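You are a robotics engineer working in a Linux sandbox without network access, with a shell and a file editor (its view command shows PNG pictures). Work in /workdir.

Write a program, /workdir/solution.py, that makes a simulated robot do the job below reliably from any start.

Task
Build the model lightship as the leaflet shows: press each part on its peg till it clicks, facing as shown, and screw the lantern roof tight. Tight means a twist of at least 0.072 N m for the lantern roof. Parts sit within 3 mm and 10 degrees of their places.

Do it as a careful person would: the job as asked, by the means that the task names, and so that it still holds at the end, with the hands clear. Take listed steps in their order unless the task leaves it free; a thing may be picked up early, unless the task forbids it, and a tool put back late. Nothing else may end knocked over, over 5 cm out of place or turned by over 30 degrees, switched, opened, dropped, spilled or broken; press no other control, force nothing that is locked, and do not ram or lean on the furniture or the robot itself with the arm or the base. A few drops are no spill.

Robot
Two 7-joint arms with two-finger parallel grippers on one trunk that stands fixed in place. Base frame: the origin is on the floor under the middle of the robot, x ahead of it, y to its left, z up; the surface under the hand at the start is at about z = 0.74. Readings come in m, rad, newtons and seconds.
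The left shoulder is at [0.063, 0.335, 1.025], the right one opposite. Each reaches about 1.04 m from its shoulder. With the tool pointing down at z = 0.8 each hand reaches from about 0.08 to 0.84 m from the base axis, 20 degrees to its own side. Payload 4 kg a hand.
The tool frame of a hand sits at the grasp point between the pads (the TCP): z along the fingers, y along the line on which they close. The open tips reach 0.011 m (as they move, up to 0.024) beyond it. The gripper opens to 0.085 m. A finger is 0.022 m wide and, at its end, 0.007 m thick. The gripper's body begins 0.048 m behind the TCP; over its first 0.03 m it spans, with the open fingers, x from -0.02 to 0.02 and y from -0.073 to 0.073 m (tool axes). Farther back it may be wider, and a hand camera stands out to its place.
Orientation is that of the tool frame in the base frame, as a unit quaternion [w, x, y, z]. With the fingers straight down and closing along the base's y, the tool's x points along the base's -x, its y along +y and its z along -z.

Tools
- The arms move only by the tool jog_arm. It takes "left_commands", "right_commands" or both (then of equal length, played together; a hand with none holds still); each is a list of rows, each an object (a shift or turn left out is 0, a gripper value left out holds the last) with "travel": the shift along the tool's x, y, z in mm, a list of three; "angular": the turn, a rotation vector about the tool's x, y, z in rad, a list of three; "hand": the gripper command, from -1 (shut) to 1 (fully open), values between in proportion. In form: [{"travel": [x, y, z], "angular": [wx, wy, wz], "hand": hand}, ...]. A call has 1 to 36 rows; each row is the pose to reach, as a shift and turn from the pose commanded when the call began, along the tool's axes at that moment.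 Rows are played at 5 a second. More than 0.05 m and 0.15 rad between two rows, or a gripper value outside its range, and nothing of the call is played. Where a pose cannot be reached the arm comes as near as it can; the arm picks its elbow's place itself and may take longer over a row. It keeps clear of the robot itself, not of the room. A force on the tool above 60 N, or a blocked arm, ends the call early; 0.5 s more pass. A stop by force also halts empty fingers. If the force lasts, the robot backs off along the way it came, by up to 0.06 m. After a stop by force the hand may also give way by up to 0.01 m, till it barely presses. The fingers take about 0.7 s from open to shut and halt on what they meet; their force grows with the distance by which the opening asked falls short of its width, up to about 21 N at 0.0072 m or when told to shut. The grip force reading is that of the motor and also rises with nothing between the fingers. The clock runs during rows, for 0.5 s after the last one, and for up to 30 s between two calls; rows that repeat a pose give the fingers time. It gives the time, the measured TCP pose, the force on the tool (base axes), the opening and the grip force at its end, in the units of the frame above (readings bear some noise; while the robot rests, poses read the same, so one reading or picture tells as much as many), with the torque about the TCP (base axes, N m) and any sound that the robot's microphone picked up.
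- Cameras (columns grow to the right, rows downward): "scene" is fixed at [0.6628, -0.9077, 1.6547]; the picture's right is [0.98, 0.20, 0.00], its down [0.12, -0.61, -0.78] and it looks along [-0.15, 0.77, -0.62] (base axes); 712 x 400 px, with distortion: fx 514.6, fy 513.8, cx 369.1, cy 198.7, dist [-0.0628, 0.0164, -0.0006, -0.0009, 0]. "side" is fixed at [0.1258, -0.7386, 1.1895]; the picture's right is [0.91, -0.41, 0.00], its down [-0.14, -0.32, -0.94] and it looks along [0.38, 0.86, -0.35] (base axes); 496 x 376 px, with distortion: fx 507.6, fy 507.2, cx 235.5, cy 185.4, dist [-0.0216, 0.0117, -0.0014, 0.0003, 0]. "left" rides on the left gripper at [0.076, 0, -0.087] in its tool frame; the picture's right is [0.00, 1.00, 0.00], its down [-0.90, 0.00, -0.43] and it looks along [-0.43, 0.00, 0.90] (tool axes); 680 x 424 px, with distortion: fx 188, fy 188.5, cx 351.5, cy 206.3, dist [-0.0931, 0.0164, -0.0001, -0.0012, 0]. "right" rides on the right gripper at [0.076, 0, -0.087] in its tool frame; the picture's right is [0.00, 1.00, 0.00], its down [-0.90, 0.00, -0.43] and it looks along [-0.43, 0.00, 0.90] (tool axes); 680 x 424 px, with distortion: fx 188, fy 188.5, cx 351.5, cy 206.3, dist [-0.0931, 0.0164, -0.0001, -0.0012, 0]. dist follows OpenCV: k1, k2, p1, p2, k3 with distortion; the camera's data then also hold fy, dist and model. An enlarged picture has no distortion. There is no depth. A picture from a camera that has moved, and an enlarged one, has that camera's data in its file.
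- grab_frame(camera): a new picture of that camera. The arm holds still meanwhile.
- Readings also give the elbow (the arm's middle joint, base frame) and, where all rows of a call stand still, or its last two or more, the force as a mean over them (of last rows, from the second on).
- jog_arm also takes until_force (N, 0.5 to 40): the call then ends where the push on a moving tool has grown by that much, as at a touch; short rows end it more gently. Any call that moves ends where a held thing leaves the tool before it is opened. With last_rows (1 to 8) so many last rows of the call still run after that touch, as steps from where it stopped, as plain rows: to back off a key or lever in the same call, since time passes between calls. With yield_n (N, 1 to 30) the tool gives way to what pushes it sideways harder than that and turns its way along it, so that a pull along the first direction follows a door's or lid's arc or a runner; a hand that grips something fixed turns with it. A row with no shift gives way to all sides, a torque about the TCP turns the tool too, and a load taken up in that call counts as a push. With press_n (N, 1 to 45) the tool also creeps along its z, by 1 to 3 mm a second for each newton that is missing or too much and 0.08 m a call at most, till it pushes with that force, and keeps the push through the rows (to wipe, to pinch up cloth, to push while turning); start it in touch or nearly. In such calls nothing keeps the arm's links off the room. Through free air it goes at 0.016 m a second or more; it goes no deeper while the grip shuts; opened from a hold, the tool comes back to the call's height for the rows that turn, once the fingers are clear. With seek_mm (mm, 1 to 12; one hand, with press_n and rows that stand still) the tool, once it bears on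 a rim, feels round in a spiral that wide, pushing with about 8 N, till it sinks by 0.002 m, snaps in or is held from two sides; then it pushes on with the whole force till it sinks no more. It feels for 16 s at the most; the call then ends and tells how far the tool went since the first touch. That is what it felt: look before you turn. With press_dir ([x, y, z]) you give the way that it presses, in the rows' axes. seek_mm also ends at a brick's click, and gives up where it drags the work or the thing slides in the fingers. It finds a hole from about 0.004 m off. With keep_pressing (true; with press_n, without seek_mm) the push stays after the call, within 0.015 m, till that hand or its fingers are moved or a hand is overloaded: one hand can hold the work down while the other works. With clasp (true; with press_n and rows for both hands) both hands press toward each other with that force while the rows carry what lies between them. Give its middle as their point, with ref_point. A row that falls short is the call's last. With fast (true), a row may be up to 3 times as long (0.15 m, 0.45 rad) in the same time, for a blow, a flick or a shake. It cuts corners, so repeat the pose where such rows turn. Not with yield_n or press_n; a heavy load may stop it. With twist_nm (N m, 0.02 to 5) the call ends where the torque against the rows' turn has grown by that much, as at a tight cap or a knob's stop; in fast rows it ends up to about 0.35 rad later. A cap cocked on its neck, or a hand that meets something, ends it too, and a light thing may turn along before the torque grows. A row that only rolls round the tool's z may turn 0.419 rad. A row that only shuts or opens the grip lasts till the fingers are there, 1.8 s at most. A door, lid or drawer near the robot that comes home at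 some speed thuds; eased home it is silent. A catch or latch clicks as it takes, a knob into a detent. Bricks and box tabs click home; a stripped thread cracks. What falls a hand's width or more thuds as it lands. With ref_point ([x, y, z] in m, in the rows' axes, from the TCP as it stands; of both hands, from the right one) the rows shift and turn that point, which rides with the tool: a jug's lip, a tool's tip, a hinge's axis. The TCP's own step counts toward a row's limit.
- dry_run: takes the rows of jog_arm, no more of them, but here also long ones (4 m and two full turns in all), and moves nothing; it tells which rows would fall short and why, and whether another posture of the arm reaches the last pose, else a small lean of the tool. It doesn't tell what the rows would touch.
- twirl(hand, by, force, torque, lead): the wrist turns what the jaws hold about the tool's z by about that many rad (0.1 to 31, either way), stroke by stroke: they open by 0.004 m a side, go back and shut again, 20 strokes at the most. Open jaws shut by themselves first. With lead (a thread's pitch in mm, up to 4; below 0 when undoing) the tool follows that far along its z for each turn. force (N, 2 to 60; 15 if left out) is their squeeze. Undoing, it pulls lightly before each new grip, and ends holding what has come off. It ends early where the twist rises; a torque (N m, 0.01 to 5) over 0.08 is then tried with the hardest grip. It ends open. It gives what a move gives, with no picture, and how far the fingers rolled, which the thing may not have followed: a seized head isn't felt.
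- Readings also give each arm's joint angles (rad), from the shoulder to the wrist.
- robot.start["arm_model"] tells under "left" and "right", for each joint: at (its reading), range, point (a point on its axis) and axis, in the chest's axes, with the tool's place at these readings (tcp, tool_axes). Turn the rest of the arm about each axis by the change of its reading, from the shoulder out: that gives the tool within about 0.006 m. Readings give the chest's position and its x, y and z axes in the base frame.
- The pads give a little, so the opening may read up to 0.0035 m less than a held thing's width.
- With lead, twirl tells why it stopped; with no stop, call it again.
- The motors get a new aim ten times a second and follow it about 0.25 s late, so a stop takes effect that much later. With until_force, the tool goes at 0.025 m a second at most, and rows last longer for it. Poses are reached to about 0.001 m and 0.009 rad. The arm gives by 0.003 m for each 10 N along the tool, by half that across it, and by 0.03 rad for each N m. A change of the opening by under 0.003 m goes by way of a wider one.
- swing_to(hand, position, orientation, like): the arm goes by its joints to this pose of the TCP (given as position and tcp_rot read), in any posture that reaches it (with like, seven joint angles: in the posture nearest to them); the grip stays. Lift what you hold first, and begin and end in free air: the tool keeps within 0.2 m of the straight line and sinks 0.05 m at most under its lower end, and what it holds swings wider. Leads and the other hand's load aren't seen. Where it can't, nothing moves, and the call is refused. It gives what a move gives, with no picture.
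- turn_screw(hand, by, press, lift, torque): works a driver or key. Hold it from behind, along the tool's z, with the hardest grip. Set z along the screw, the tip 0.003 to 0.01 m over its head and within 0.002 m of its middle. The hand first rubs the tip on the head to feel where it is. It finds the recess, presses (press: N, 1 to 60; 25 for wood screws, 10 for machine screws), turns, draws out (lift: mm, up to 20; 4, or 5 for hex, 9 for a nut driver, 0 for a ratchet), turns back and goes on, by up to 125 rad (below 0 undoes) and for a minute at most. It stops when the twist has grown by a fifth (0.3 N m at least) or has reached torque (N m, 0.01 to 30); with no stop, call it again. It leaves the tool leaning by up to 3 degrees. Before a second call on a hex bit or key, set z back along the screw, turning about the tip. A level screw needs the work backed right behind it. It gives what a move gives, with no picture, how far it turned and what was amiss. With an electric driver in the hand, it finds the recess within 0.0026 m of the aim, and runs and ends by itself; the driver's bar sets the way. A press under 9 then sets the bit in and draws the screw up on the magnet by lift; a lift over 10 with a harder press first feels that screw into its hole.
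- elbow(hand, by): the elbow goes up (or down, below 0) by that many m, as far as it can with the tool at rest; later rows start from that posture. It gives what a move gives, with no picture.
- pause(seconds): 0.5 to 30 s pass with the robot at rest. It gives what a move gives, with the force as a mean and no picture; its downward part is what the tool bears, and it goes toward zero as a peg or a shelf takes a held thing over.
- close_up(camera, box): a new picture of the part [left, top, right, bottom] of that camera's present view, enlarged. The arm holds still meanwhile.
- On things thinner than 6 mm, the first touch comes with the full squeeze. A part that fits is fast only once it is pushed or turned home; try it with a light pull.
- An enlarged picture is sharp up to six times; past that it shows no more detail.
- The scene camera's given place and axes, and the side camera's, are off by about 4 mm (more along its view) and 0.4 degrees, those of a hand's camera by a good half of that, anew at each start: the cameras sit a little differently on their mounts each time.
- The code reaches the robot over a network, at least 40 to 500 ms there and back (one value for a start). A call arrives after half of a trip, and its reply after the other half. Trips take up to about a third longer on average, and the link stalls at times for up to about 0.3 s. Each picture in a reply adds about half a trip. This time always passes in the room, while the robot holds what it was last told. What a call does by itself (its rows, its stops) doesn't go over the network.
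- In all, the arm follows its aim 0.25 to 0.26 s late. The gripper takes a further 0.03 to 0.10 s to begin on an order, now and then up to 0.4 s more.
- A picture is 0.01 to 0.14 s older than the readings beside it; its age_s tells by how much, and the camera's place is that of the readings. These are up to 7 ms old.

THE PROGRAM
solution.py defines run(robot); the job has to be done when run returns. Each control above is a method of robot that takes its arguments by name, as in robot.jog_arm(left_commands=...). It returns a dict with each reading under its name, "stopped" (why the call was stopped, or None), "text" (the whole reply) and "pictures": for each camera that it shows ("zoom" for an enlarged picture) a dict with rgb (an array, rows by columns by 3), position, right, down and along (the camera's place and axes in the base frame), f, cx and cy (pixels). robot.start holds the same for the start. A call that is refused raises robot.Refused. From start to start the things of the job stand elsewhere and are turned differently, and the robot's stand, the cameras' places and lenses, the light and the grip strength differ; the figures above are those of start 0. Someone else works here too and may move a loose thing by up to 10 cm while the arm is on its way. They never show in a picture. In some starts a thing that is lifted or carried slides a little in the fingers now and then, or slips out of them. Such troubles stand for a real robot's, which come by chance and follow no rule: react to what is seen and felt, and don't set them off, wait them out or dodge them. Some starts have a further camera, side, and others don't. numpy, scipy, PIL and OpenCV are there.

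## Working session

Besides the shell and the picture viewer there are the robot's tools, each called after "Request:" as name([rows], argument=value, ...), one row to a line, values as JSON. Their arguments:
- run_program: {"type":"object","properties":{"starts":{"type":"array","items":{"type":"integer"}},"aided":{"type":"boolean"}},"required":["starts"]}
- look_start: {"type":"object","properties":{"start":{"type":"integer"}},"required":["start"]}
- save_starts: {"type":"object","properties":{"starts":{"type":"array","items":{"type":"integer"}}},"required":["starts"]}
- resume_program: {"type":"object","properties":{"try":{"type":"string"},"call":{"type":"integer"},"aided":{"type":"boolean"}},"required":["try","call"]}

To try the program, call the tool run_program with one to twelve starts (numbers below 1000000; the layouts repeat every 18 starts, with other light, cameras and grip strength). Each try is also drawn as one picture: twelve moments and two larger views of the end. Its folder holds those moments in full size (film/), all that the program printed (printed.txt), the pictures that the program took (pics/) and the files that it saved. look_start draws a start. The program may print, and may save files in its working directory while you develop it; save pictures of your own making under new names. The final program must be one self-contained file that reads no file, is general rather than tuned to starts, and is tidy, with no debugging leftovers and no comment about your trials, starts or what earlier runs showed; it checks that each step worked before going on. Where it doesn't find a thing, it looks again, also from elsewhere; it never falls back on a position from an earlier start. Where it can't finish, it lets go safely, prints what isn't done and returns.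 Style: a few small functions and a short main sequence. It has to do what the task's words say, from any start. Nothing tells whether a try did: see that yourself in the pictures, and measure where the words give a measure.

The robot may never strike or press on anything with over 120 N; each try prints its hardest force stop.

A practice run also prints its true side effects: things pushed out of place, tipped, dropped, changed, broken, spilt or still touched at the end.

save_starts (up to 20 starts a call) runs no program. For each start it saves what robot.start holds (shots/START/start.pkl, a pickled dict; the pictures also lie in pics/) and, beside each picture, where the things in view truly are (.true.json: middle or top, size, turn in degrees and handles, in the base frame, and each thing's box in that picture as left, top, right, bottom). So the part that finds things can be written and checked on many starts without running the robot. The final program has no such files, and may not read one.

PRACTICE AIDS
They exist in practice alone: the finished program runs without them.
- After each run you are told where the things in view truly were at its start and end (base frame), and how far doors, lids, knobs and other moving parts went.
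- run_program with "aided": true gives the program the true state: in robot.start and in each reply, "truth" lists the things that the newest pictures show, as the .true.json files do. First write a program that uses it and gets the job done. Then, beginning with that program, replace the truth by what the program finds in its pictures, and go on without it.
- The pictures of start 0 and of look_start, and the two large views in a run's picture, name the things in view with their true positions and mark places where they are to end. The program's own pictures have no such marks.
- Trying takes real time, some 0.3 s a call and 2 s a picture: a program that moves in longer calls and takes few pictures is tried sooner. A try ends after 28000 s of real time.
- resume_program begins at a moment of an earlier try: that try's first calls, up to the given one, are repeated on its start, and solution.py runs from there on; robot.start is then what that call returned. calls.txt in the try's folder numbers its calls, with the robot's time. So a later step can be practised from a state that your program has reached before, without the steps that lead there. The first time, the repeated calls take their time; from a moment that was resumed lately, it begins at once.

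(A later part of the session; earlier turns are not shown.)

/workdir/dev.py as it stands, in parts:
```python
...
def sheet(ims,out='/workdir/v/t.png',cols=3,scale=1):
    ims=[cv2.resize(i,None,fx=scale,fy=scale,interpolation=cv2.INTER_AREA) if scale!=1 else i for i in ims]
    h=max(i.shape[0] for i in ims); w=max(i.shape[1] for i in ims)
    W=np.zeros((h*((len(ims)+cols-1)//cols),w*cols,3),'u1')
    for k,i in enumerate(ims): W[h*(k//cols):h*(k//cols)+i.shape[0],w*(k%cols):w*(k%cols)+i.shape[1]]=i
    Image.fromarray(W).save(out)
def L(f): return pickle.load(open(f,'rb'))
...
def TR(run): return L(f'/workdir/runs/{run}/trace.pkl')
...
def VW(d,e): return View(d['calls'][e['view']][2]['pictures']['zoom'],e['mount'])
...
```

```bash
cd /workdir && ls runs runs/015* && cat dev.py ed.py fake.py tsearch.py && for d in runs/015*; do cat $d/printed.txt | cut -c1-220; done | head -330
```

```text
runs:
002_start0
003_start0
004_start0
005_start0
006_start0
006_start15
006_start6
007_start0
007_start14
008_start0
009_start0
010_start0
011_start0
011_start1
011_start2
011_start3
011_start4
011_start5
011_start6
011_start7
011_start8
012_start10
012_start11
012_start12
012_start13
012_start14
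012_start15
012_start16
012_start17
012_start9
013_start0
013_start8
014_start0
014_start8
015_start18
015_start26

runs/015_start18:
calls.txt
film
film.png
pics
printed.txt
solution.py
trace.pkl

runs/015_start26:
calls.txt
film
film.png
pics
printed.txt
solution.py
trace.pkl
import glob,pickle,json,os,sys,time
from PIL import Image
for f in sorted(glob.glob('/workdir/src/*.py')): exec(compile(open(f).read(),f,'exec'))
np.set_printoptions(suppress=True,linewidth=200,precision=3)
def draw(view,items,covers=(),up=1):
    im=cv2.resize(view.rgb,None,fx=up,fy=up,interpolation=cv2.INTER_CUBIC) if up!=1 else view.rgb.copy()
    for k,(shape,T) in enumerate(items):
        _,px,nn=drawn(view,seen_edges(view,shape,T,covers,1500),T)
        for p in px: cv2.circle(im,tuple(int(v) for v in ((p+.5)*up-.5)*16),14,[(255,0,255),(0,255,255),(255,255,0)][k%3],-1,cv2.LINE_AA,4)
    return im
def sheet(ims,out='/workdir/v/t.png',cols=3,scale=1):
    ims=[cv2.resize(i,None,fx=scale,fy=scale,interpolation=cv2.INTER_AREA) if scale!=1 else i for i in ims]
    h=max(i.shape[0] for i in ims); w=max(i.shape[1] for i in ims)
    W=np.zeros((h*((len(ims)+cols-1)//cols),w*cols,3),'u1')
    for k,i in enumerate(ims): W[h*(k//cols):h*(k//cols)+i.shape[0],w*(k%cols):w*(k%cols)+i.shape[1]]=i
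    Image.fromarray(W).save(out)
def L(f): return pickle.load(open(f,'rb'))
def orthoim(v,x,y,z,half,S,yaw=0):
    n=np.arange(-int(half[0]/S),int(half[0]/S)+1)*S; m=np.arange(-int(half[1]/S),int(half[1]/S)+1)*S
    X,Y=np.meshgrid(n,-m)
    P=apply(upright((x,y,z),yaw),np.stack([X,Y,0*X],-1))
    px=v.pixels(P).astype('f4')
    return cv2.remap(v.rgb,px[...,0],px[...,1],cv2.INTER_CUBIC)
def grid(im,S,step=0.005):
    im=im.copy(); h,w=im.shape[:2]; cx,cy=(w-1)/2,(h-1)/2
    for k in range(-100,101):
        x=int(round(cx+k*step/S)); y=int(round(cy-k*step/S))
        if 0<=x<w:
            im[:,x]=im[:,x]*0.7+(75 if k%2==0 else 30)
            if k%2==0: cv2.putText(im,str(round(k*step*1000)),(x+2,12),0,0.38,(255,255,0))
        if 0<=y<h:
            im[y]=im[y]*0.7+(75 if k%2==0 else 30)
            if k%2==0: cv2.putText(im,str(round(k*step*1000)),(2,y-2),0,0.38,(255,255,0))
    return im
M0L=pose(np.array([-1.341,-2.235,0.185])*1e-3,np.array([-3.765,0.059,3.417])*1e-3)
def D(s): return L(glob.glob(f'/workdir/runs/01[12]_start{s}/data.pkl')[0])
def TR(run): return L(f'/workdir/runs/{run}/trace.pkl')
def built(n): return Shape(*HULL.solids,*[s for k,p in STEPS[:n] for s in shifted(k.shape.solids,p)])
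KINDS={k.name:k for k,_ in STEPS}
def VW(d,e): return View(d['calls'][e['view']][2]['pictures']['zoom'],e['mount'])
def SV(d,k=0):
    """the views of the k-th survey"""
    m=[e for e in d['trace'] if e['tag']=='state'][0]['hands']
    return [View(r['pictures']['zoom'],m[a['camera']=='right'][0]) for n,a,r in d['calls'] if n=='close_up' and a['box']==[216,40,488,210]][12*k:12*k+12]
def FG(e): return fingers(round(e['opening']/MM)),e['tool']
def sub(f,a,b):
    f='/workdir/'+(f if '/' in f or f=='harness.py' else 'src/'+f); s=open(f).read(); assert s.count(a)==1,(f,a,s.count(a)); open(f,'w').write(s.replace(a,b))
def span(f,a,b,new):
    f='/workdir/'+(f if '/' in f or f=='harness.py' else 'src/'+f); s=open(f).read(); i=s.index(a); j=s.index(b,i+1) if b else len(s); open(f,'w').write(s[:i]+new+s[j:])
"""kinematic stand-in to catch plain errors: python fake.py START"""
import sys,os,pickle,numpy as np
import solution as S
from solution import *
class Fake:
    class Refused(Exception): pass
    def __init__(s,n):
        s.start=pickle.load(open(f'/workdir/shots/{n}/start.pkl','rb'))
        s.T={k:Hand(s,k).tool for k in('left','right')}; s.o={k:.085 for k in s.T}; s.t=0; s.hands=None
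    def rep(s,**more):
        r=dict(s.start); r['t']=round(s.t,1); r.pop('pictures'); r.pop('arm_model')
        for k,T in s.T.items():
            q=Rotation.from_matrix(T[:3,:3]).as_quat(); r[k+'_position']=T[:3,3].tolist(); r[k+'_tcp_rot']=[q[3],*q[:3]]; r[k+'_opening']=s.o[k]
            h=HANDS[k]; r[k+'_elbow']=apply(T,[0,0,-WRIST_TO_TCP])-FOREARM*h.forearm(T)[:,0]
        return r|more
    def jog_arm(s,left_commands=None,right_commands=None,**kw):
        more={}
        for k,rows in(('left',left_commands),('right',right_commands)):
            if rows:
                assert len(rows)<=36; T0=s.T[k]; h=HANDS[k]
                for r in rows:
                    T=T0@pose(np.array(r['travel'])*MM,r['angular']); d=difference(T,s.T[k]); assert np.linalg.norm(d[:3])<.05 and np.linalg.norm(d[3:])<.15,d
                    if h.strain(T)>1.04: print('      strain',k,round(h.strain(T),2),T[:3,3].round(2))
                    s.T[k]=T; s.t+=max(.2,np.linalg.norm(d[:3])/.025 if 'until_force' in kw else 0)
                    if 'hand' in r: s.o[k]=(r['hand']+1)/2*.085 if r['hand']>-1 else h.grasp.width
                s.t+=.7
                if kw.get('until_force',0)>=10: more['heard']='snap'
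        return s.rep(**more)
    def swing_to(s,hand,position,orientation,like=None):
        s.T[hand]=pose(position,Rotation.from_quat([*orientation[1:],orientation[0]]).as_matrix()); s.t+=7; return s.rep()
    def twirl(s,**k): return s.rep(stopped='tight')
    def pause(s,seconds): s.t+=seconds+.2; return s.rep()
    def close_up(s,camera,box):
        assert 0<=box[0]<box[2]<680 and 0<=box[1]<box[3]<424,box
        C=s.T[camera]@CAMERA; k=680/(box[2]-box[0]); s.t+=.3
        return dict(pictures={'zoom':dict(rgb=np.full((423,680,3),100,'u1'),position=C[:3,3],right=C[:3,0],down=C[:3,1],along=C[:3,2],f=188*k,cx=(351.5-box[0])*k,cy=(206.3-box[1])*k)})
HANDS={}
init=Hand.__init__
def ini(h,r,side): init(h,r,side); HANDS[side]=h
Hand.__init__=ini; Hand.calibrate=lambda h,v:None
n=int(sys.argv[1]); d=pickle.load(open(f'/workdir/tmp/found{n}.pkl','rb'))
Scene.__init__=lambda s,v:s.__dict__.update(unpack(d).__dict__)
sw=S.sweep
S.sweep=lambda views,shape,T,*a,**k:(sw(views,shape,T,*a,**k) if QUICK else 0,T)[1]
QUICK=len(sys.argv)>2
sp=S.sight_part
def sight(hand,scene,part):
    S.search=lambda *a,**k:[(.9,part.pose)]; sp(hand,scene,part)
S.sight_part=sight
os.makedirs(f'/workdir/tmp/f{n}',exist_ok=True); os.chdir(f'/workdir/tmp/f{n}'); S.run(Fake(n))
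exec(open('dev.py').read())
M=L('tmp/mounts.pkl'); poses=L('tmp/poses.pkl')
for s in map(int,sys.argv[1:]):
    vs=[View(e['pic'],M[s,e['side']]) for e in D(s)['log'] if e['tag']=='survey']
    t0=time.time(); sc=Scene(vs); out=f'{s}'
    for k in PLAINEST_FIRST:
        n=sum(kk is k for kk,_ in STEPS); P=sc.loose(k); tr=[T for nm,T in poses[s] if nm.endswith(k.name)]
        if len(P)<n: out+=f' MISSING {k.name}'
        for p in P:
            d=[np.linalg.norm((p.pose-t)[:2,3]) for t in tr]
            if len(tr)<n: continue
            dy=np.degrees(wrap(yaw_of(p.pose)-yaw_of(tr[np.argmin(d)]),k.period)) if k.period else 0
            if min(d)>.0035 or abs(dy)>10: out+=f' {k.name}({min(d)*1e3:.0f}mm,{dy:.0f})'
    print(out,'masts',np.linalg.norm(np.diff([p.pose[:2,3] for p in sc.loose(MAST)],axis=0)).round(3),'buoy',[p.pose[:2,3] for p in sc.loose(BUOY)],f'{time.time()-t0:.0f}s',flush=True)
    pickle.dump(dict(ship=sc.ship.pose,leaflet=sc.leaflet.pose,done=0,parts=[(p.kind.name,p.pose) for p in sc.parts],racks=[r.pose for r in sc.racks],blocked=sc.blocked,clutter=sc.clutter,wall=sc.wall),open(f'tmp/found{s}.pkl','wb'))
   scene ship [553.5 110.8] -87.6 missing [] t 46.6 real 171
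== 0 windlass call 32 t 46.6 left final cost 0.9 tilt 0.0 w [16.0 30.0] head -91.8 2.4 at [547.1 437.0]
   pre 0.51 0.01 d [0.5 -0.0] 0.2 vs true [-0.4 0.9 0.0] 0.4
   grip [15.9] off [-0.6 0.7 -1.1] F [0.6, 0.2, 0.5]
   load d [0.7 0.3 0.0] [0.0 -0.1 12.3] like 0.44 open [15.9] vs true [-0.1 0.2 0.0] 0.1
   load d [0.0 0.0 0.0] [0.0 -0.0 1.4] like 0.61 open [15.9] vs true [-1.1 -0.6 -1.0] 0.0
   ship d [0.0 -1.6] like 0.50 peg [0.1 -0.1 -0.0] sup 0.48
   above (0, 0) [-0.0 0.2 7.5] F [0.3, -0.2, -0.6]  
   push 7 [-0.2 -0.2 0.8] F [-2.2, -0.5, 0.6] free 
   push 10 [-0.3 -0.3 -0.4] F [-1.4, 0.1, 1.0]  snap
   after like 0.46 dz [0.3] 0.45 vs true [-0.3 0.4 0.0] 0.6
== 1 deckhouse call 54 t 114.9 left final cost 0.9 tilt 0.0 w [40.0 54.0] head -27.6 -87.4 at [413.6 182.3]
   pre 0.34 0.16 d [0.6 -0.2] -0.2 vs true [0.3 0.1 -0.1] 0.2
   grip [39.8] off [-0.2 -0.4 -0.0] F [-0.2, -0.5, -0.5]
   load d [-0.6 -0.6 0.0] [-0.1 1.1 21.8] like 0.39 open [39.8] vs true [-0.5 -0.2 -0.1] 1.5
   load d [0.6 0.6 0.0] [0.0 0.4 -20.4] like 0.31 open [39.8] vs true [1.1 -0.4 -0.6] -0.2
   ship d [1.1 1.4] like 0.58 peg [0.0 0.0 0.0] sup 0.00
   above (0, 0) [0.1 0.3 9.4] F [-0.3, 0.1, -0.6]  
   push 7 [-0.9 0.2 7.7] F [-0.6, 0.3, 0.7]  
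   above (0, 0) [-0.1 0.2 9.3] F [0.1, 0.5, -0.1]  
   push 7 [1.3 0.4 2.3] F [1.7, -1.9, -0.2] free 
   push 10 [-0.1 -0.2 -0.2] F [0.9, -2.5, 0.1]  snap
   after like 0.60 dz [4.8] 0.51 vs true [0.2 1.6 -0.1] -0.4
== 2 ventilator call 86 t 168.2 left final cost 0.5 tilt 0.0 w [13.6 27.6] head -88.2 2.6 at [380.6 -19.5]
   pre 0.69 0.01 d [0.0 0.1] 0.8 vs true [-0.6 0.5 -0.2] 0.5
   grip [13.1] off [-0.5 -0.3 0.4] F [0.3, 0.0, -0.7]
   load d [-0.0 -0.6 0.0] [-0.1 -0.1 -8.4] like 0.62 open [13.1] vs true [-0.2 0.5 -0.2] 0.1
   load d [0.1 0.2 -0.0] [-0.1 0.0 -16.3] like 0.45 open [13.1] vs true [-0.2 -0.7 -0.4] -1.4
   ship d [-0.3 -1.4] like 0.58 peg [-0.1 0.2 0.0] sup 0.16
   above (0, 0) [0.5 0.5 8.5] F [0.3, -0.1, -0.7]  
   push 7 [-0.3 0.1 2.4] F [0.8, 1.9, 0.4] free 
   push 10 [-0.3 0.3 -0.3] F [0.5, 0.9, 0.4]  snap
   after like 0.42 dz [0.8] 0.50 vs true [-0.6 -0.6 -0.2] -0.4
== 3 ventilator call 112 t 210.1 left final cost 5.0 tilt 8.0 w [13.6 27.6] head 57.9 2.6 at [297.7 302.6]
   ! 114 elbow  {'left hand out of reach, approached as far as the arm can': 'row 1'}
   pre 0.52 0.21 d [0.1 -1.0] -0.8 vs true [0.0 -0.6 -0.2] 0.1
   grip [13.1] off [0.2 0.2 0.1] F [-0.1, 0.4, -0.8]
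   load d [-0.3 -0.2 0.0] [-0.0 -0.1 -79.3] like 0.39 open [13.1] vs true [-0.0 -1.0 -0.2] -4.5
   load d [-0.0 0.1 0.0] [-0.1 -0.2 25.6] like 0.29 open [13.1] vs true [-0.6 -0.3 -0.5] -3.3
   ship d [0.3 -0.1] like 0.57 peg [0.1 0.2 -0.0] sup 0.23
   above (0, 0) [-0.8 -0.3 8.1] F [-0.9, 0.4, -0.2]  
   push 7 [0.3 0.6 1.3] F [-2.2, -1.6, 0.1] free 
   push 10 [0.0 -0.1 0.1] F [-0.3, -0.8, 0.7]  snap
   after like 0.43 dz [0.0] 0.44 vs true [-0.9 0.2 -0.2] -3.4
== 4 lifeboat call 139 t 253.2 left final cost 0.8 tilt 0.0 w [15.6 29.6] head -107.6 -87.4 at [332.4 -16.7]
   pre 0.98 0.22 d [-0.2 -1.1] -0.4 vs true [0.2 0.2 0.5] 0.0
   grip [14.7] off [-0.2 0.5 -0.6] F [0.5, 0.0, -1.1]
   load d [0.3 0.2 -0.0] [0.0 -0.2 1.7] like 0.88 open [14.7] vs true [-0.7 -0.2 -0.5] 0.1
   load d [-0.2 -0.1 -0.0] [0.0 -0.1 6.3] like 0.73 open [14.7] vs true [-0.5 -0.7 0.3] 0.8
   ship d [1.1 0.6] like 0.69 peg [0.0 0.0 -0.0] sup 0.17
   above (0, 0) [-0.5 -0.7 6.3] F [-0.4, 0.3, -0.8]  
   push 7 [1.2 0.3 0.8] F [-1.0, -1.3, 1.7] free 
   push 10 [0.1 -0.3 0.0] F [0.1, -1.1, 0.7]  snap
   after like 0.80 dz [-2.1] 0.94 vs true [0.1 1.1 -0.5] 0.7
== 5 lifeboat call 165 t 296.0 left final cost 1.7 tilt 0.0 w [15.6 29.6] head 50.3 -87.3 at [360.0 369.4]
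   pre 0.99 0.21 d [0.7 0.2] 0.3 vs true [-0.3 0.6 0.5] 0.6
   grip [14.8] off [-0.1 -0.3 0.1] F [0.0, -0.5, 0.2]
   load d [0.4 -0.3 -0.0] [0.0 -0.1 1.6] like 0.69 open [14.8] vs true [0.2 0.7 -0.5] 0.6
   load d [-0.6 -0.2 -0.0] [-0.0 0.0 13.0] like 0.72 open [14.8] vs true [-0.5 0.0 0.7] 0.5
   ship d [-0.0 0.2] like 0.67 peg [0.1 0.0 -0.0] sup 0.47
   above (0, 0) [0.1 -0.0 6.1] F [-0.8, 0.0, -0.2]  
   push 7 [0.1 0.6 4.1] F [0.3, -0.6, 1.8]  
   above (0, 0) [0.0 0.2 6.2] F [-0.7, 0.1, 0.2]  
   push 7 [0.9 -0.3 0.2] F [-2.8, -0.6, 3.6] free snap
   after like 0.80 dz [-2.0] 0.94 vs true [-0.6 0.4 -0.5] 0.5
== 6 fog horn call 191 t 342.3 left final cost 8.6 tilt 16.0 w [18.5 32.5] head -79.3 -177.5 at [496.3 464.7]
   pre 0.73 0.24 d [-5.6 -0.5] 172.7 vs true [-0.6 0.4 0.2] 0.3
== 6 fog horn call 194 t 348.9 left final cost 4.8 tilt 8.0 w [18.5 32.5] head -86.7 2.5 at [490.7 464.2]
   pre 0.68 0.20 d [0.2 0.2] -0.3 vs true [-0.4 0.6 0.2] 0.0
   grip [18.6] off [-0.2 0.0 -0.4] F [-0.1, 0.4, -0.8]
   load d [0.1 0.1 -0.0] [0.2 -0.0 -34.0] like 0.56 open [18.6] vs true [-0.3 0.4 -0.8] -1.9
   load d [0.2 0.3 -0.0] [-0.0 0.2 40.7] like 0.52 open [18.6] vs true [-1.3 -0.4 -0.2] 0.7
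   ship d [0.1 -0.8] like 0.61 peg [-0.0 0.0 0.0] sup 0.01
   above (0, 0) [0.4 0.3 6.8] F [-0.4, 0.3, -0.4]  
   push 7 [-0.8 0.4 1.2] F [0.7, 2.8, 0.8] free 
   push 10 [-0.2 0.7 0.1] F [-1.8, 2.7, 1.3]  snap
   after like 0.42 dz [0.1] 0.50 vs true [-0.1 -1.2 -0.7] 0.6
== 7 funnel call 221 t 393.0 left final cost 0.5 tilt 0.0 w [19.0 33.0] head -0.0 -87.4 at [437.5 380.0]
   pre 0.51 0.06 d [0.3 -0.7] 0.0 vs true [-0.2 -0.7 0.1]
   grip [18.9] off [-0.2 -0.4 -1.6] F [-0.8, 0.0, 0.1]
   load d [-0.1 -0.3 -0.0] [0.4 0.2 0.0] like 0.37 open [18.9] vs true [-0.2 0.1 0.1]
   load d [0.0 0.1 -0.0] [0.5 0.1 0.0] like 0.42 open [18.9] vs true [-0.6 0.6 0.6]
   ship d [-0.1 0.9] like 0.67 peg [0.2 0.1 -0.0] sup 0.27
   above (0, 0) [0.2 0.7 9.2] F [0.6, 0.5, 0.0]  
   push 7 [0.6 -0.2 2.0] F [2.5, -2.6, -0.8] free 
   ! 242 jog_arm  {'heard': 'snap, pop'}
   push 10 [-0.1 -0.3 0.1] F [0.4, -1.7, -0.6]  snap, pop
   after like 0.53 dz [0.0] 0.53 vs true [-0.1 0.2 0.1]
== 8 wheelhouse call 246 t 432.2 left final cost 0.7 tilt 0.0 w [34.0 48.0] head -41.7 -87.6 at [393.7 -74.7]
   pre 0.79 d [0.1 -0.4] 0.0 vs true [-0.2 -0.1 -0.0] 0.4
   grip [33.5] off [-0.1 -0.0 -0.4] F [-0.1, 0.6, 0.7]
   load d [0.2 -0.2 -0.0] [-0.0 0.4 2.9] like 0.70 open [33.5] vs true [-0.1 -0.3 -0.0] 0.5
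   load d [0.2 -0.0 0.0] [0.0 0.4 -2.0] like 0.67 open [33.5] vs true [0.1 -0.6 -0.3] 0.4
   ship d [0.1 0.1] like 0.56 peg [0.1 -0.1 -0.0] sup 0.14
   above (0, 0) [0.4 -0.1 8.7] F [0.0, -0.1, -0.4]  
   push 7 [1.8 0.1 2.7] F [-0.2, -3.5, 0.1] free snap
   after like 0.82 dz [0.1] 0.85 vs true [-0.5 0.7 -1.0] -0.5
== 9 light tower call 269 t 469.4 left final cost 0.1 tilt 0.0 w [24.5 38.5] head -15.0 -27.5 at [411.4 260.5]
   pre 0.64 0.21 d [-0.3 -0.2] -0.0 vs true [-0.9 0.3 0.5]
   grip [24.9] off [-0.2 -0.0 -0.8] F [0.7, -0.1, -0.9]
   load d [-0.1 -0.5 0.0] [1.3 1.1 0.0] like 0.56 open [24.9] vs true [-1.1 -0.2 -0.5]
   load d [-0.0 0.1 0.0] [1.0 -0.1 -0.0] like 0.52 open [24.9] vs true [-0.4 -0.1 0.3]
   ship d [-0.1 0.4] like 0.53 peg [-0.1 0.1 0.0] sup 0.67
   above (0, 0) [0.4 -0.9 12.4] F [0.1, -0.4, 0.4]  
   push 7 [-0.6 0.4 4.6] F [-0.2, -2.4, 0.5] free 
   push 10 [-0.0 -0.3 0.2] F [-0.9, -1.5, 0.9]  snap
   after like 0.50 dz [0.8] 0.50 vs true [-0.3 -0.1 -0.5]
== 10 railed gallery call 293 t 509.1 right final cost 2.2 tilt 0.0 w [46.0 60.0] head -60.0 47.5 at [715.8 -141.0]
   pre 0.53 d [0.1 -0.4] -0.0 vs true [-0.2 0.5 -0.4]
   grip [45.9] off [-0.4 0.2 -0.5] F [0.0, 0.1, 0.4]
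   load d [-0.1 -0.1 0.0] [0.2 0.2 -0.0] like 0.50 open [45.9] vs true [-0.3 -0.4 -0.4]
   load d [0.0 0.1 -0.0] [0.1 -0.2 -0.0] like 0.52 open [45.9] vs true [-0.5 -1.0 -1.2]
   ship d [0.1 -1.2] like 0.51 peg [0.0 0.1 0.0] sup 0.54
   above (0, 0) [-0.3 -0.6 39.6] F [-0.4, -0.6, 1.1]  
   push 4 [-0.2 -0.2 30.7] F [0.4, 0.1, 0.0] free 
   push 5 [0.3 -0.2 0.6] F [1.0, 0.1, 0.4]  
   after like 0.55 dz [-0.4] 0.58 vs true [-0.2 -1.0 -1.0]
== 11 beacon lens call 325 t 564.7 right final cost 4.5 tilt 0.0 w [15.6 29.6] head 60.0 47.6 at [488.1 -233.4]
   pre 0.62 0.25 d [0.2 -1.2] -0.0 vs true [0.3 -0.6 0.5]
   grip [15.1] off [-0.0 -0.5 -1.0] F [-0.5, 0.3, -0.2]
   load d [-0.1 -0.7 0.0] [0.0 0.0 0.0] like 0.37 open [15.1] vs true [-0.1 -1.0 -0.5]
   load d [0.0 0.0 0.0] [-0.0 -0.1 -0.0] like 0.53 open [15.1] vs true [-0.1 -0.3 0.4]
   ship d [0.2 -0.0] like 0.48 peg [0.0 0.0 -0.0] sup 0.57
   above (0, 0) [-0.3 -0.1 32.1] F [0.0, 0.0, 0.7]  
   push 4 [0.7 -0.5 26.7] F [-0.3, -0.3, 0.5] free 
   push 5 [-0.1 0.1 22.9] F [-0.5, -0.3, 0.3]  
   push 8 [0.1 0.2 0.9] F [0.3, 0.0, 0.1]  
   after like 0.86 dz [-0.2] 0.86 vs true [-0.3 -1.2 -1.4]
== 12 lantern sleeve call 349 t 609.0 left final cost 0.3 tilt 0.0 w [25.0 39.0] head -45.0 -27.4 at [401.8 23.9]
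   pre 0.50 d [1.0 -1.0] 0.0 vs true [-0.2 -0.2 0.0]
   grip [25.7] off [-0.6 -0.0 0.2] F [-0.3, 0.5, 0.5]
   load d [0.5 -0.2 0.0] [-0.0 0.1 0.0] like 0.52 open [25.7] vs true [0.0 -0.7 0.0]
   load d [-0.4 0.6 0.0] [0.1 -0.1 0.0] like 0.42 open [25.7] vs true [0.2 0.4 -0.3]
   ship d [-0.2 1.2] like 0.49 peg [0.0 0.1 -0.0] sup 0.31
   above (0, 0) [0.1 -0.2 36.0] F [0.0, 0.4, 0.2]  
   push 4 [-0.6 0.3 28.1] F [0.6, -0.6, 0.5] free 
   push 5 [0.5 -0.7 0.9] F [-0.1, 0.9, 1.3]  
   after like 0.45 dz [2.1] 0.48 vs true [-0.6 0.7 -1.0]
== 13 lantern roof call 372 t 652.5 left final cost 0.7 tilt 0.0 w [29.6 43.6] head -45.0 -27.4 at [297.0 115.4]
   pre 0.80 d [-0.7 -0.6] 0.0 vs true [-0.7 -0.2 -0.0]
   grip [29.7] off [-0.2 -0.4 0.5] F [-0.1, -0.5, 0.0]
   load d [-0.1 -0.5 -0.0] [-0.1 -0.0 -0.0] like 0.68 open [29.7] vs true [-0.0 0.5 -0.0]
   load d [0.1 0.1 -0.0] [0.0 -0.1 -0.0] like 0.59 open [29.7] vs true [0.0 -0.2 0.2]
   ship d [0.1 0.1] like 0.45 peg [0.0 0.1 -0.0] sup 0.19
   above (0, 0) [-0.6 0.3 10.5] F [0.5, 0.3, 0.1]  
   push 4 [0.5 -0.2 3.8] F [-0.9, 0.8, -0.2]  
   push 4 [0.5 -0.2 3.8] F [-0.7, 0.6, 0.1]  
   twirl 't: 734.9\nleft_position: [0.5553, 0.0862, 0.9186]\nleft_tcp_rot: [0.0, 0.242, 0.97, -0.006]\nleft_wrist_force: [0.2, 0.6, -0.2]\nleft_mean force: [-0.28, -0.01, 0.16]\nleft_moment: [-0.01, -0.01, 0.02]\nlef' z 
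   twirl 't: 774.6\nleft_position: [0.5549, 0.0861, 0.9183]\nleft_tcp_rot: [-0.002, -0.222, 0.975, -0.005]\nleft_wrist_force: [0.7, 0.0, -0.1]\nleft_mean force: [-0.03, -0.17, -0.01]\nleft_moment: [-0.04, 0.02, -0.0' z [
   after like 0.83 dz [0.8] 0.84 vs true [0.4 0.3 -2.0]
== 14 buoy call 399 t 778.4 right final cost 0.3 tilt 0.0 w [18.0 32.0] head 30.0 32.6 at [409.5 -196.6]
   pre 0.37 d [0.3 -1.0] -0.0
   grip [17.4] off [0.5 -0.2 -0.2] F [1.0, -0.7, -0.2]
   load d [-0.4 -0.1 0.0] [0.0 -0.2 0.0] like 0.40 open [17.4]
   load d [0.0 -0.0 -0.0] [-0.0 -0.1 -0.0] like 0.15 open [17.4]
   ship d [-1.4 0.1] like 0.58 peg [0.0 -0.0 -0.0] sup 0.01
   above (0, 0) [0.2 0.2 8.7] F [-0.4, -0.2, -0.4]  
   push 7 [-0.3 0.5 6.9] F [0.0, 0.3, 0.8]  
   above (0, 0) [-0.2 -0.2 8.7] F [-0.4, 0.0, 0.2]  
   push 7 [0.4 0.1 6.9] F [0.0, -0.9, 0.7]  
   above (0.7, 0) [1.3 -0.1 8.3] F [-0.4, -0.4, 0.7]  
   push 7 [-0.1 0.1 6.7] F [0.3, -1.1, 1.1]  
   above (-0.7, 0) [-0.5 0.6 8.7] F [-0.6, 0.6, -0.5]  
   push 7 [-0.6 -1.6 1.4] F [1.4, 0.0, 0.2] free 
   push 10 [0.2 -0.2 0.1] F [-0.2, -0.5, 1.2]  snap
   after like 0.16 dz [1.3] 0.16
== 15 mast call 454 t 855.3 left final cost 2.8 tilt 0.0 w [12.0 26.0] head -45.0 -12.5 at [492.7 -189.6]
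   pre 0.55 0.09 d [-0.2 0.0] -0.0 vs true [-0.5 0.4 -0.2]
   grip [11.6] off [0.5 0.4 0.3] F [-0.7, -0.9, -0.2]
   load d [-0.3 0.2 -0.0] [-2.3 -0.5 -0.0] like 0.54 open [11.6] vs true [-0.5 0.9 -0.2]
   load d [-0.1 -0.0 -0.0] [-0.7 0.1 0.0] like 0.52 open [11.6] vs true [-0.8 -0.1 -0.2]
   ship d [0.2 1.1] like 0.47 peg [0.1 -0.2 -0.0] sup 0.34
   above (0, 0) [0.2 0.2 13.2] F [-0.3, -0.4, -0.1]  
   push 7 [-0.1 0.1 5.7] F [-1.8, -1.7, -0.1] free 
   push 10 [0.3 -0.3 -0.1] F [0.0, -0.5, 1.0]  snap
   after like 0.61 dz [-0.0] 0.63 vs true [-0.6 -0.0 -0.1]
== 16 mast call 477 t 901.3 right final cost 0.1 tilt 0.0 w [12.0 26.0] head 15.0 32.6 at [556.7 -189.5]
   pre 0.54 0.22 d [-0.1 -1.0] -0.0 vs true [9.6 -469.5 -44.1]
   grip [11.4] off [-0.0 0.3 0.4] F [0.2, -0.3, -0.1]
   load d [-0.0 -0.0 0.0] [-1.9 -0.9 0.0] like 0.58 open [11.4] vs true [9.5 -469.4 -44.1]
   load d [-0.1 0.1 -0.0] [1.0 -0.0 0.0] like 0.53 open [11.4] vs true [12.2 -280.3 43.5]
   ship d [-0.4 -1.0] like 0.47 peg [0.0 -0.0 -0.0] sup 0.43
   above (0, 0) [0.1 0.7 13.6] F [-0.2, -1.2, -0.5]  
   push 7 [-0.5 -0.6 5.2] F [1.1, -0.1, -0.8] free 
   push 10 [-0.1 0.3 -0.1] F [0.5, -1.5, 1.0]  snap
   after like 0.64 dz [0.0] 0.64 vs true [11.3 -281.0 -0.1]
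calls 507 t 952.6 real 1483
   scene ship [542.0 2.4] -93.1 missing [] t 42.8 real 166
== 0 windlass call 32 t 42.8 left final cost 2.8 tilt 0.0 w [16.0 23.0] head -46.0 -3.1 at [458.3 245.5]
   pre 0.40 0.02 d [0.2 0.1] 0.5 vs true [-0.5 0.6 0.0] -0.4
   grip [16.0] off [-0.2 0.5 -0.7] F [0.8, -0.1, 0.3]
   load d [0.0 0.3 0.0] [-0.0 0.0 6.4] like 0.46 open [16.0] vs true [-1.3 0.8 0.0] -0.1
   load d [-0.1 -0.0 -0.0] [-0.0 0.1 -2.5] like 0.50 open [16.0] vs true [-1.2 -0.0 0.3] -0.1
   ship d [-0.2 -0.6] like 0.56 peg [0.0 -0.0 -0.0] sup 0.28
   above (0, 0) [0.1 -0.3 8.2] F [-0.2, -0.3, 0.7]  
   push 7 [-0.6 -0.1 1.0] F [0.1, 0.3, 2.1] free 
   push 10 [0.5 0.1 0.1] F [-1.6, 0.0, 0.7]  snap
   after like 0.45 dz [0.3] 0.43 vs true [-0.8 -0.0 0.0] -0.1
== 1 deckhouse call 57 t 110.6 left final cost 1.0 tilt 0.0 w [40.0 54.0] head 68.4 -93.1 at [382.2 127.8]
   pre 0.46 0.11 d [0.0 -0.2] 0.8 vs true [-0.8 -0.4 -0.1] 1.3
   grip [39.9] off [0.1 0.3 -0.7] F [-0.3, 0.4, 0.2]
   load d [0.1 0.4 0.0] [0.1 0.8 -30.0] like 0.41 open [39.9] vs true [-1.1 -0.1 -0.1] -1.4
   load d [-0.3 -0.5 0.0] [-0.1 1.1 20.3] like 0.39 open [39.9] vs true [-1.3 0.3 0.2] 0.2
   ship d [0.5 0.8] like 0.63 peg [0.0 0.0 0.0] sup 0.00
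   above (0, 0) [0.8 -0.5 8.8] F [-0.9, 1.0, 0.0]  
   push 7 [0.4 -0.4 2.3] F [-2.5, 0.0, 0.1] free 
   push 10 [-0.1 -0.2 -0.3] F [-3.4, -0.3, 0.0]  snap
   after like 0.70 dz [2.5] 0.65 vs true [-0.1 0.4 -0.1] -0.2
== 2 ventilator call 84 t 157.1 left final cost 1.1 tilt 0.0 w [13.6 27.6] head -154.0 -3.2 at [346.2 -40.1]
   pre 0.67 0.02 d [1.1 -0.1] -3.0 vs true [0.2 0.1 -0.2] 0.0
   grip [13.1] off [0.1 0.6 0.6] F [0.6, 1.1, 0.1]
   load d [-0.1 0.5 0.0] [-0.1 -0.1 -89.6] like 0.49 open [13.1] vs true [0.6 -0.3 -0.2] -6.1
   load d [-0.0 0.0 -0.0] [-0.0 -0.0 76.7] like 0.46 open [13.1] vs true [-1.5 -0.3 0.2] -1.7
   ship d [-0.5 -0.5] like 0.58 peg [-0.1 0.1 0.0] sup 0.09
   above (0, 0) [0.1 0.2 8.7] F [0.0, 0.4, 0.1]  
   push 7 [0.2 0.3 1.6] F [-0.8, 1.2, -0.6] free 
   push 10 [-0.3 0.5 0.1] F [0.6, 0.2, -0.1]  snap
   after like 0.52 dz [0.9] 0.60 vs true [-0.2 -0.8 -0.2] -1.1
== 3 ventilator call 105 t 194.1 left final cost 2.1 tilt 0.0 w [13.6 27.6] head -10.2 176.9 at [433.8 201.0]
   pre 0.64 0.02 d [-0.2 0.2] 2.8 vs true [-1.3 0.5 -0.2] -0.4
   grip [13.0] off [-0.1 -0.3 0.2] F [-0.1, 0.1, 0.1]
   load d [0.1 -0.3 0.0] [0.1 -0.1 -33.9] like 0.50 open [13.0] vs true [-1.3 0.2 -0.2] -2.4
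   load d [-0.0 -0.0 0.0] [0.0 -0.1 41.4] like 0.46 open [13.0] vs true [0.8 -0.8 -0.2] 0.4
   ship d [0.7 -0.6] like 0.56 peg [-0.1 -0.2 0.0] sup 0.13
   above (0, 0) [-0.1 0.0 8.2] F [-0.1, -0.1, 0.6]  
   push 7 [0.3 -0.3 2.0] F [1.7, -0.4, 0.3] free 
   push 10 [-0.6 0.1 0.1] F [1.0, 0.4, 0.0]  snap
   after like 0.61 dz [1.2] 0.70 vs true [-0.1 -0.5 -0.2] -0.3
== 4 lifeboat call 129 t 233.6 left final cost 0.7 tilt 0.0 w [15.6 29.6] head 10.8 -93.3 at [415.4 358.9]
   pre 0.88 0.15 d [0.5 0.3] 0.5 vs true [-0.1 0.2 0.5] 0.3
   grip [14.9] off [0.6 -0.4 -1.2] F [0.5, 0.3, 0.5]
   load d [0.2 -0.6 -0.0] [-0.0 0.0 12.7] like 0.57 open [14.9] vs true [0.2 -0.3 -0.5] 1.0
   load d [-0.1 0.1 -0.0] [-0.0 -0.0 -4.2] like 0.66 open [14.9] vs true [-0.9 -0.6 -0.0] 0.3
   ship d [-0.8 0.4] like 0.66 peg [0.1 0.1 -0.0] sup 0.36
   above (0, 0) [0.1 0.2 6.4] F [-0.2, 0.0, 0.6]  
   push 7 [0.7 -0.2 0.1] F [-0.6, -0.3, 0.6]  snap
   after like 0.79 dz [-2.2] 0.93 vs true [-0.6 1.2 -0.5] 0.9
== 5 lifeboat call 149 t 269.4 left final cost 0.7 tilt 0.0 w [15.6 29.6] head 48.1 -93.1 at [598.3 253.0]
   pre 0.96 0.21 d [0.7 0.8] 0.2 vs true [0.0 -0.2 0.5] 0.3
   grip [14.8] off [-0.4 -0.3 -0.4] F [-0.6, 0.4, 0.5]
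   load d [0.4 -0.4 -0.0] [0.0 -0.1 -0.4] like 0.79 open [14.8] vs true [0.6 0.8 -0.5] 0.2
   load d [-0.4 -0.2 -0.0] [-0.0 0.1 11.4] like 0.77 open [14.8] vs true [-1.3 -0.1 -0.4] 0.5
   ship d [-0.1 -0.5] like 0.66 peg [-0.0 0.1 0.0] sup 0.40
   above (0, 0) [-0.3 -0.4 6.6] F [0.2, 0.2, -0.2]  
   push 7 [0.7 0.3 0.6] F [-2.1, -0.2, 1.6] free snap
   after like 0.80 dz [-2.2] 0.93 vs true [-0.2 0.4 -0.5] 0.9
== 6 fog horn call 176 t 312.0 left final cost 3.5 tilt 0.0 w [17.8 31.8] head 26.2 -93.1 at [614.2 314.8]
   pre 0.58 0.24 d [-0.2 -0.1] 0.1 vs true [-1.5 -0.5 0.2] 0.3
   grip [12.4] off [0.4 0.2 0.2] F [-0.4, 0.3, 0.4]
the fingers missed the fog horn
halted
calls 183 t 327.9 real 568
```

```bash
cd /workdir && cat > tmp/a1.py <<'E'
exec(open('dev.py').read())
d=TR('015_start18')
print([ (n,list(r.get('pictures',{}))) for n,a,r in d['calls'][32:45]])
ims=[]
for e in d['trace']:
    if e.get('kind') in('funnel','buoy') and e['tag'] in('pre','load','after') :
        v=VW(d,e); ims.append(v.rgb)
sheet(ims,cols=4,scale=.6)
t=[r for n,a,r in d['calls'] if r.get('truth')][-1]['truth']; print(t[:2])
P=L('tmp/poses.pkl'); print([(n,T[:2,3]) for n,T in P[5]])
E
python tmp/a1.py
```

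```text
[('jog_arm', []), ('pause', []), ('close_up', ['zoom']), ('jog_arm', []), ('jog_arm', []), ('pause', []), ('close_up', ['zoom']), ('jog_arm', []), ('jog_arm', []), ('pause', []), ('close_up', ['zoom']), ('jog_arm', []), ('jog_arm', [])]
[{'name': 'lightship hull', 'centre': [0.554, 0.111, 0.771], 'size': [0.42, 0.135, 0.062], 'yaw': -88.0, 'tilt': 0, 'foot_top_z': [0.74, 0.802]}, {'name': 'railed gallery', 'centre': [0.555, 0.086, 0.866], 'size': [0.046, 0.046, 0.012], 'yaw': -12.0, 'tilt': 0, 'foot_top_z': [0.86, 0.873]}]
[('lightship hull', array([0.605, 0.036])), ('railed gallery', array([ 0.487, -0.175])), ('beacon lens', array([ 0.411, -0.078])), ('lantern sleeve', array([ 0.592, -0.306])), ('deckhouse', array([0.455, 0.171])), ('windlass', array([0.469, 0.233])), ('lifeboat', array([0.587, 0.4  ])), ('lifeboat', array([0.63 , 0.325])), ('ventilator', array([0.34 , 0.259])), ('ventilator', array([0.486, 0.003])), ('wheelhouse', array([0.42 , 0.072])), ('ship funnel', array([0.76 , 0.291])), ('fog horn', array([0.361, 0.196])), ('light tower', array([0.336, 0.095])), ('lantern roof', array([ 0.352, -0.214])), ('mast', array([ 0.543, -0.24 ]))]
```

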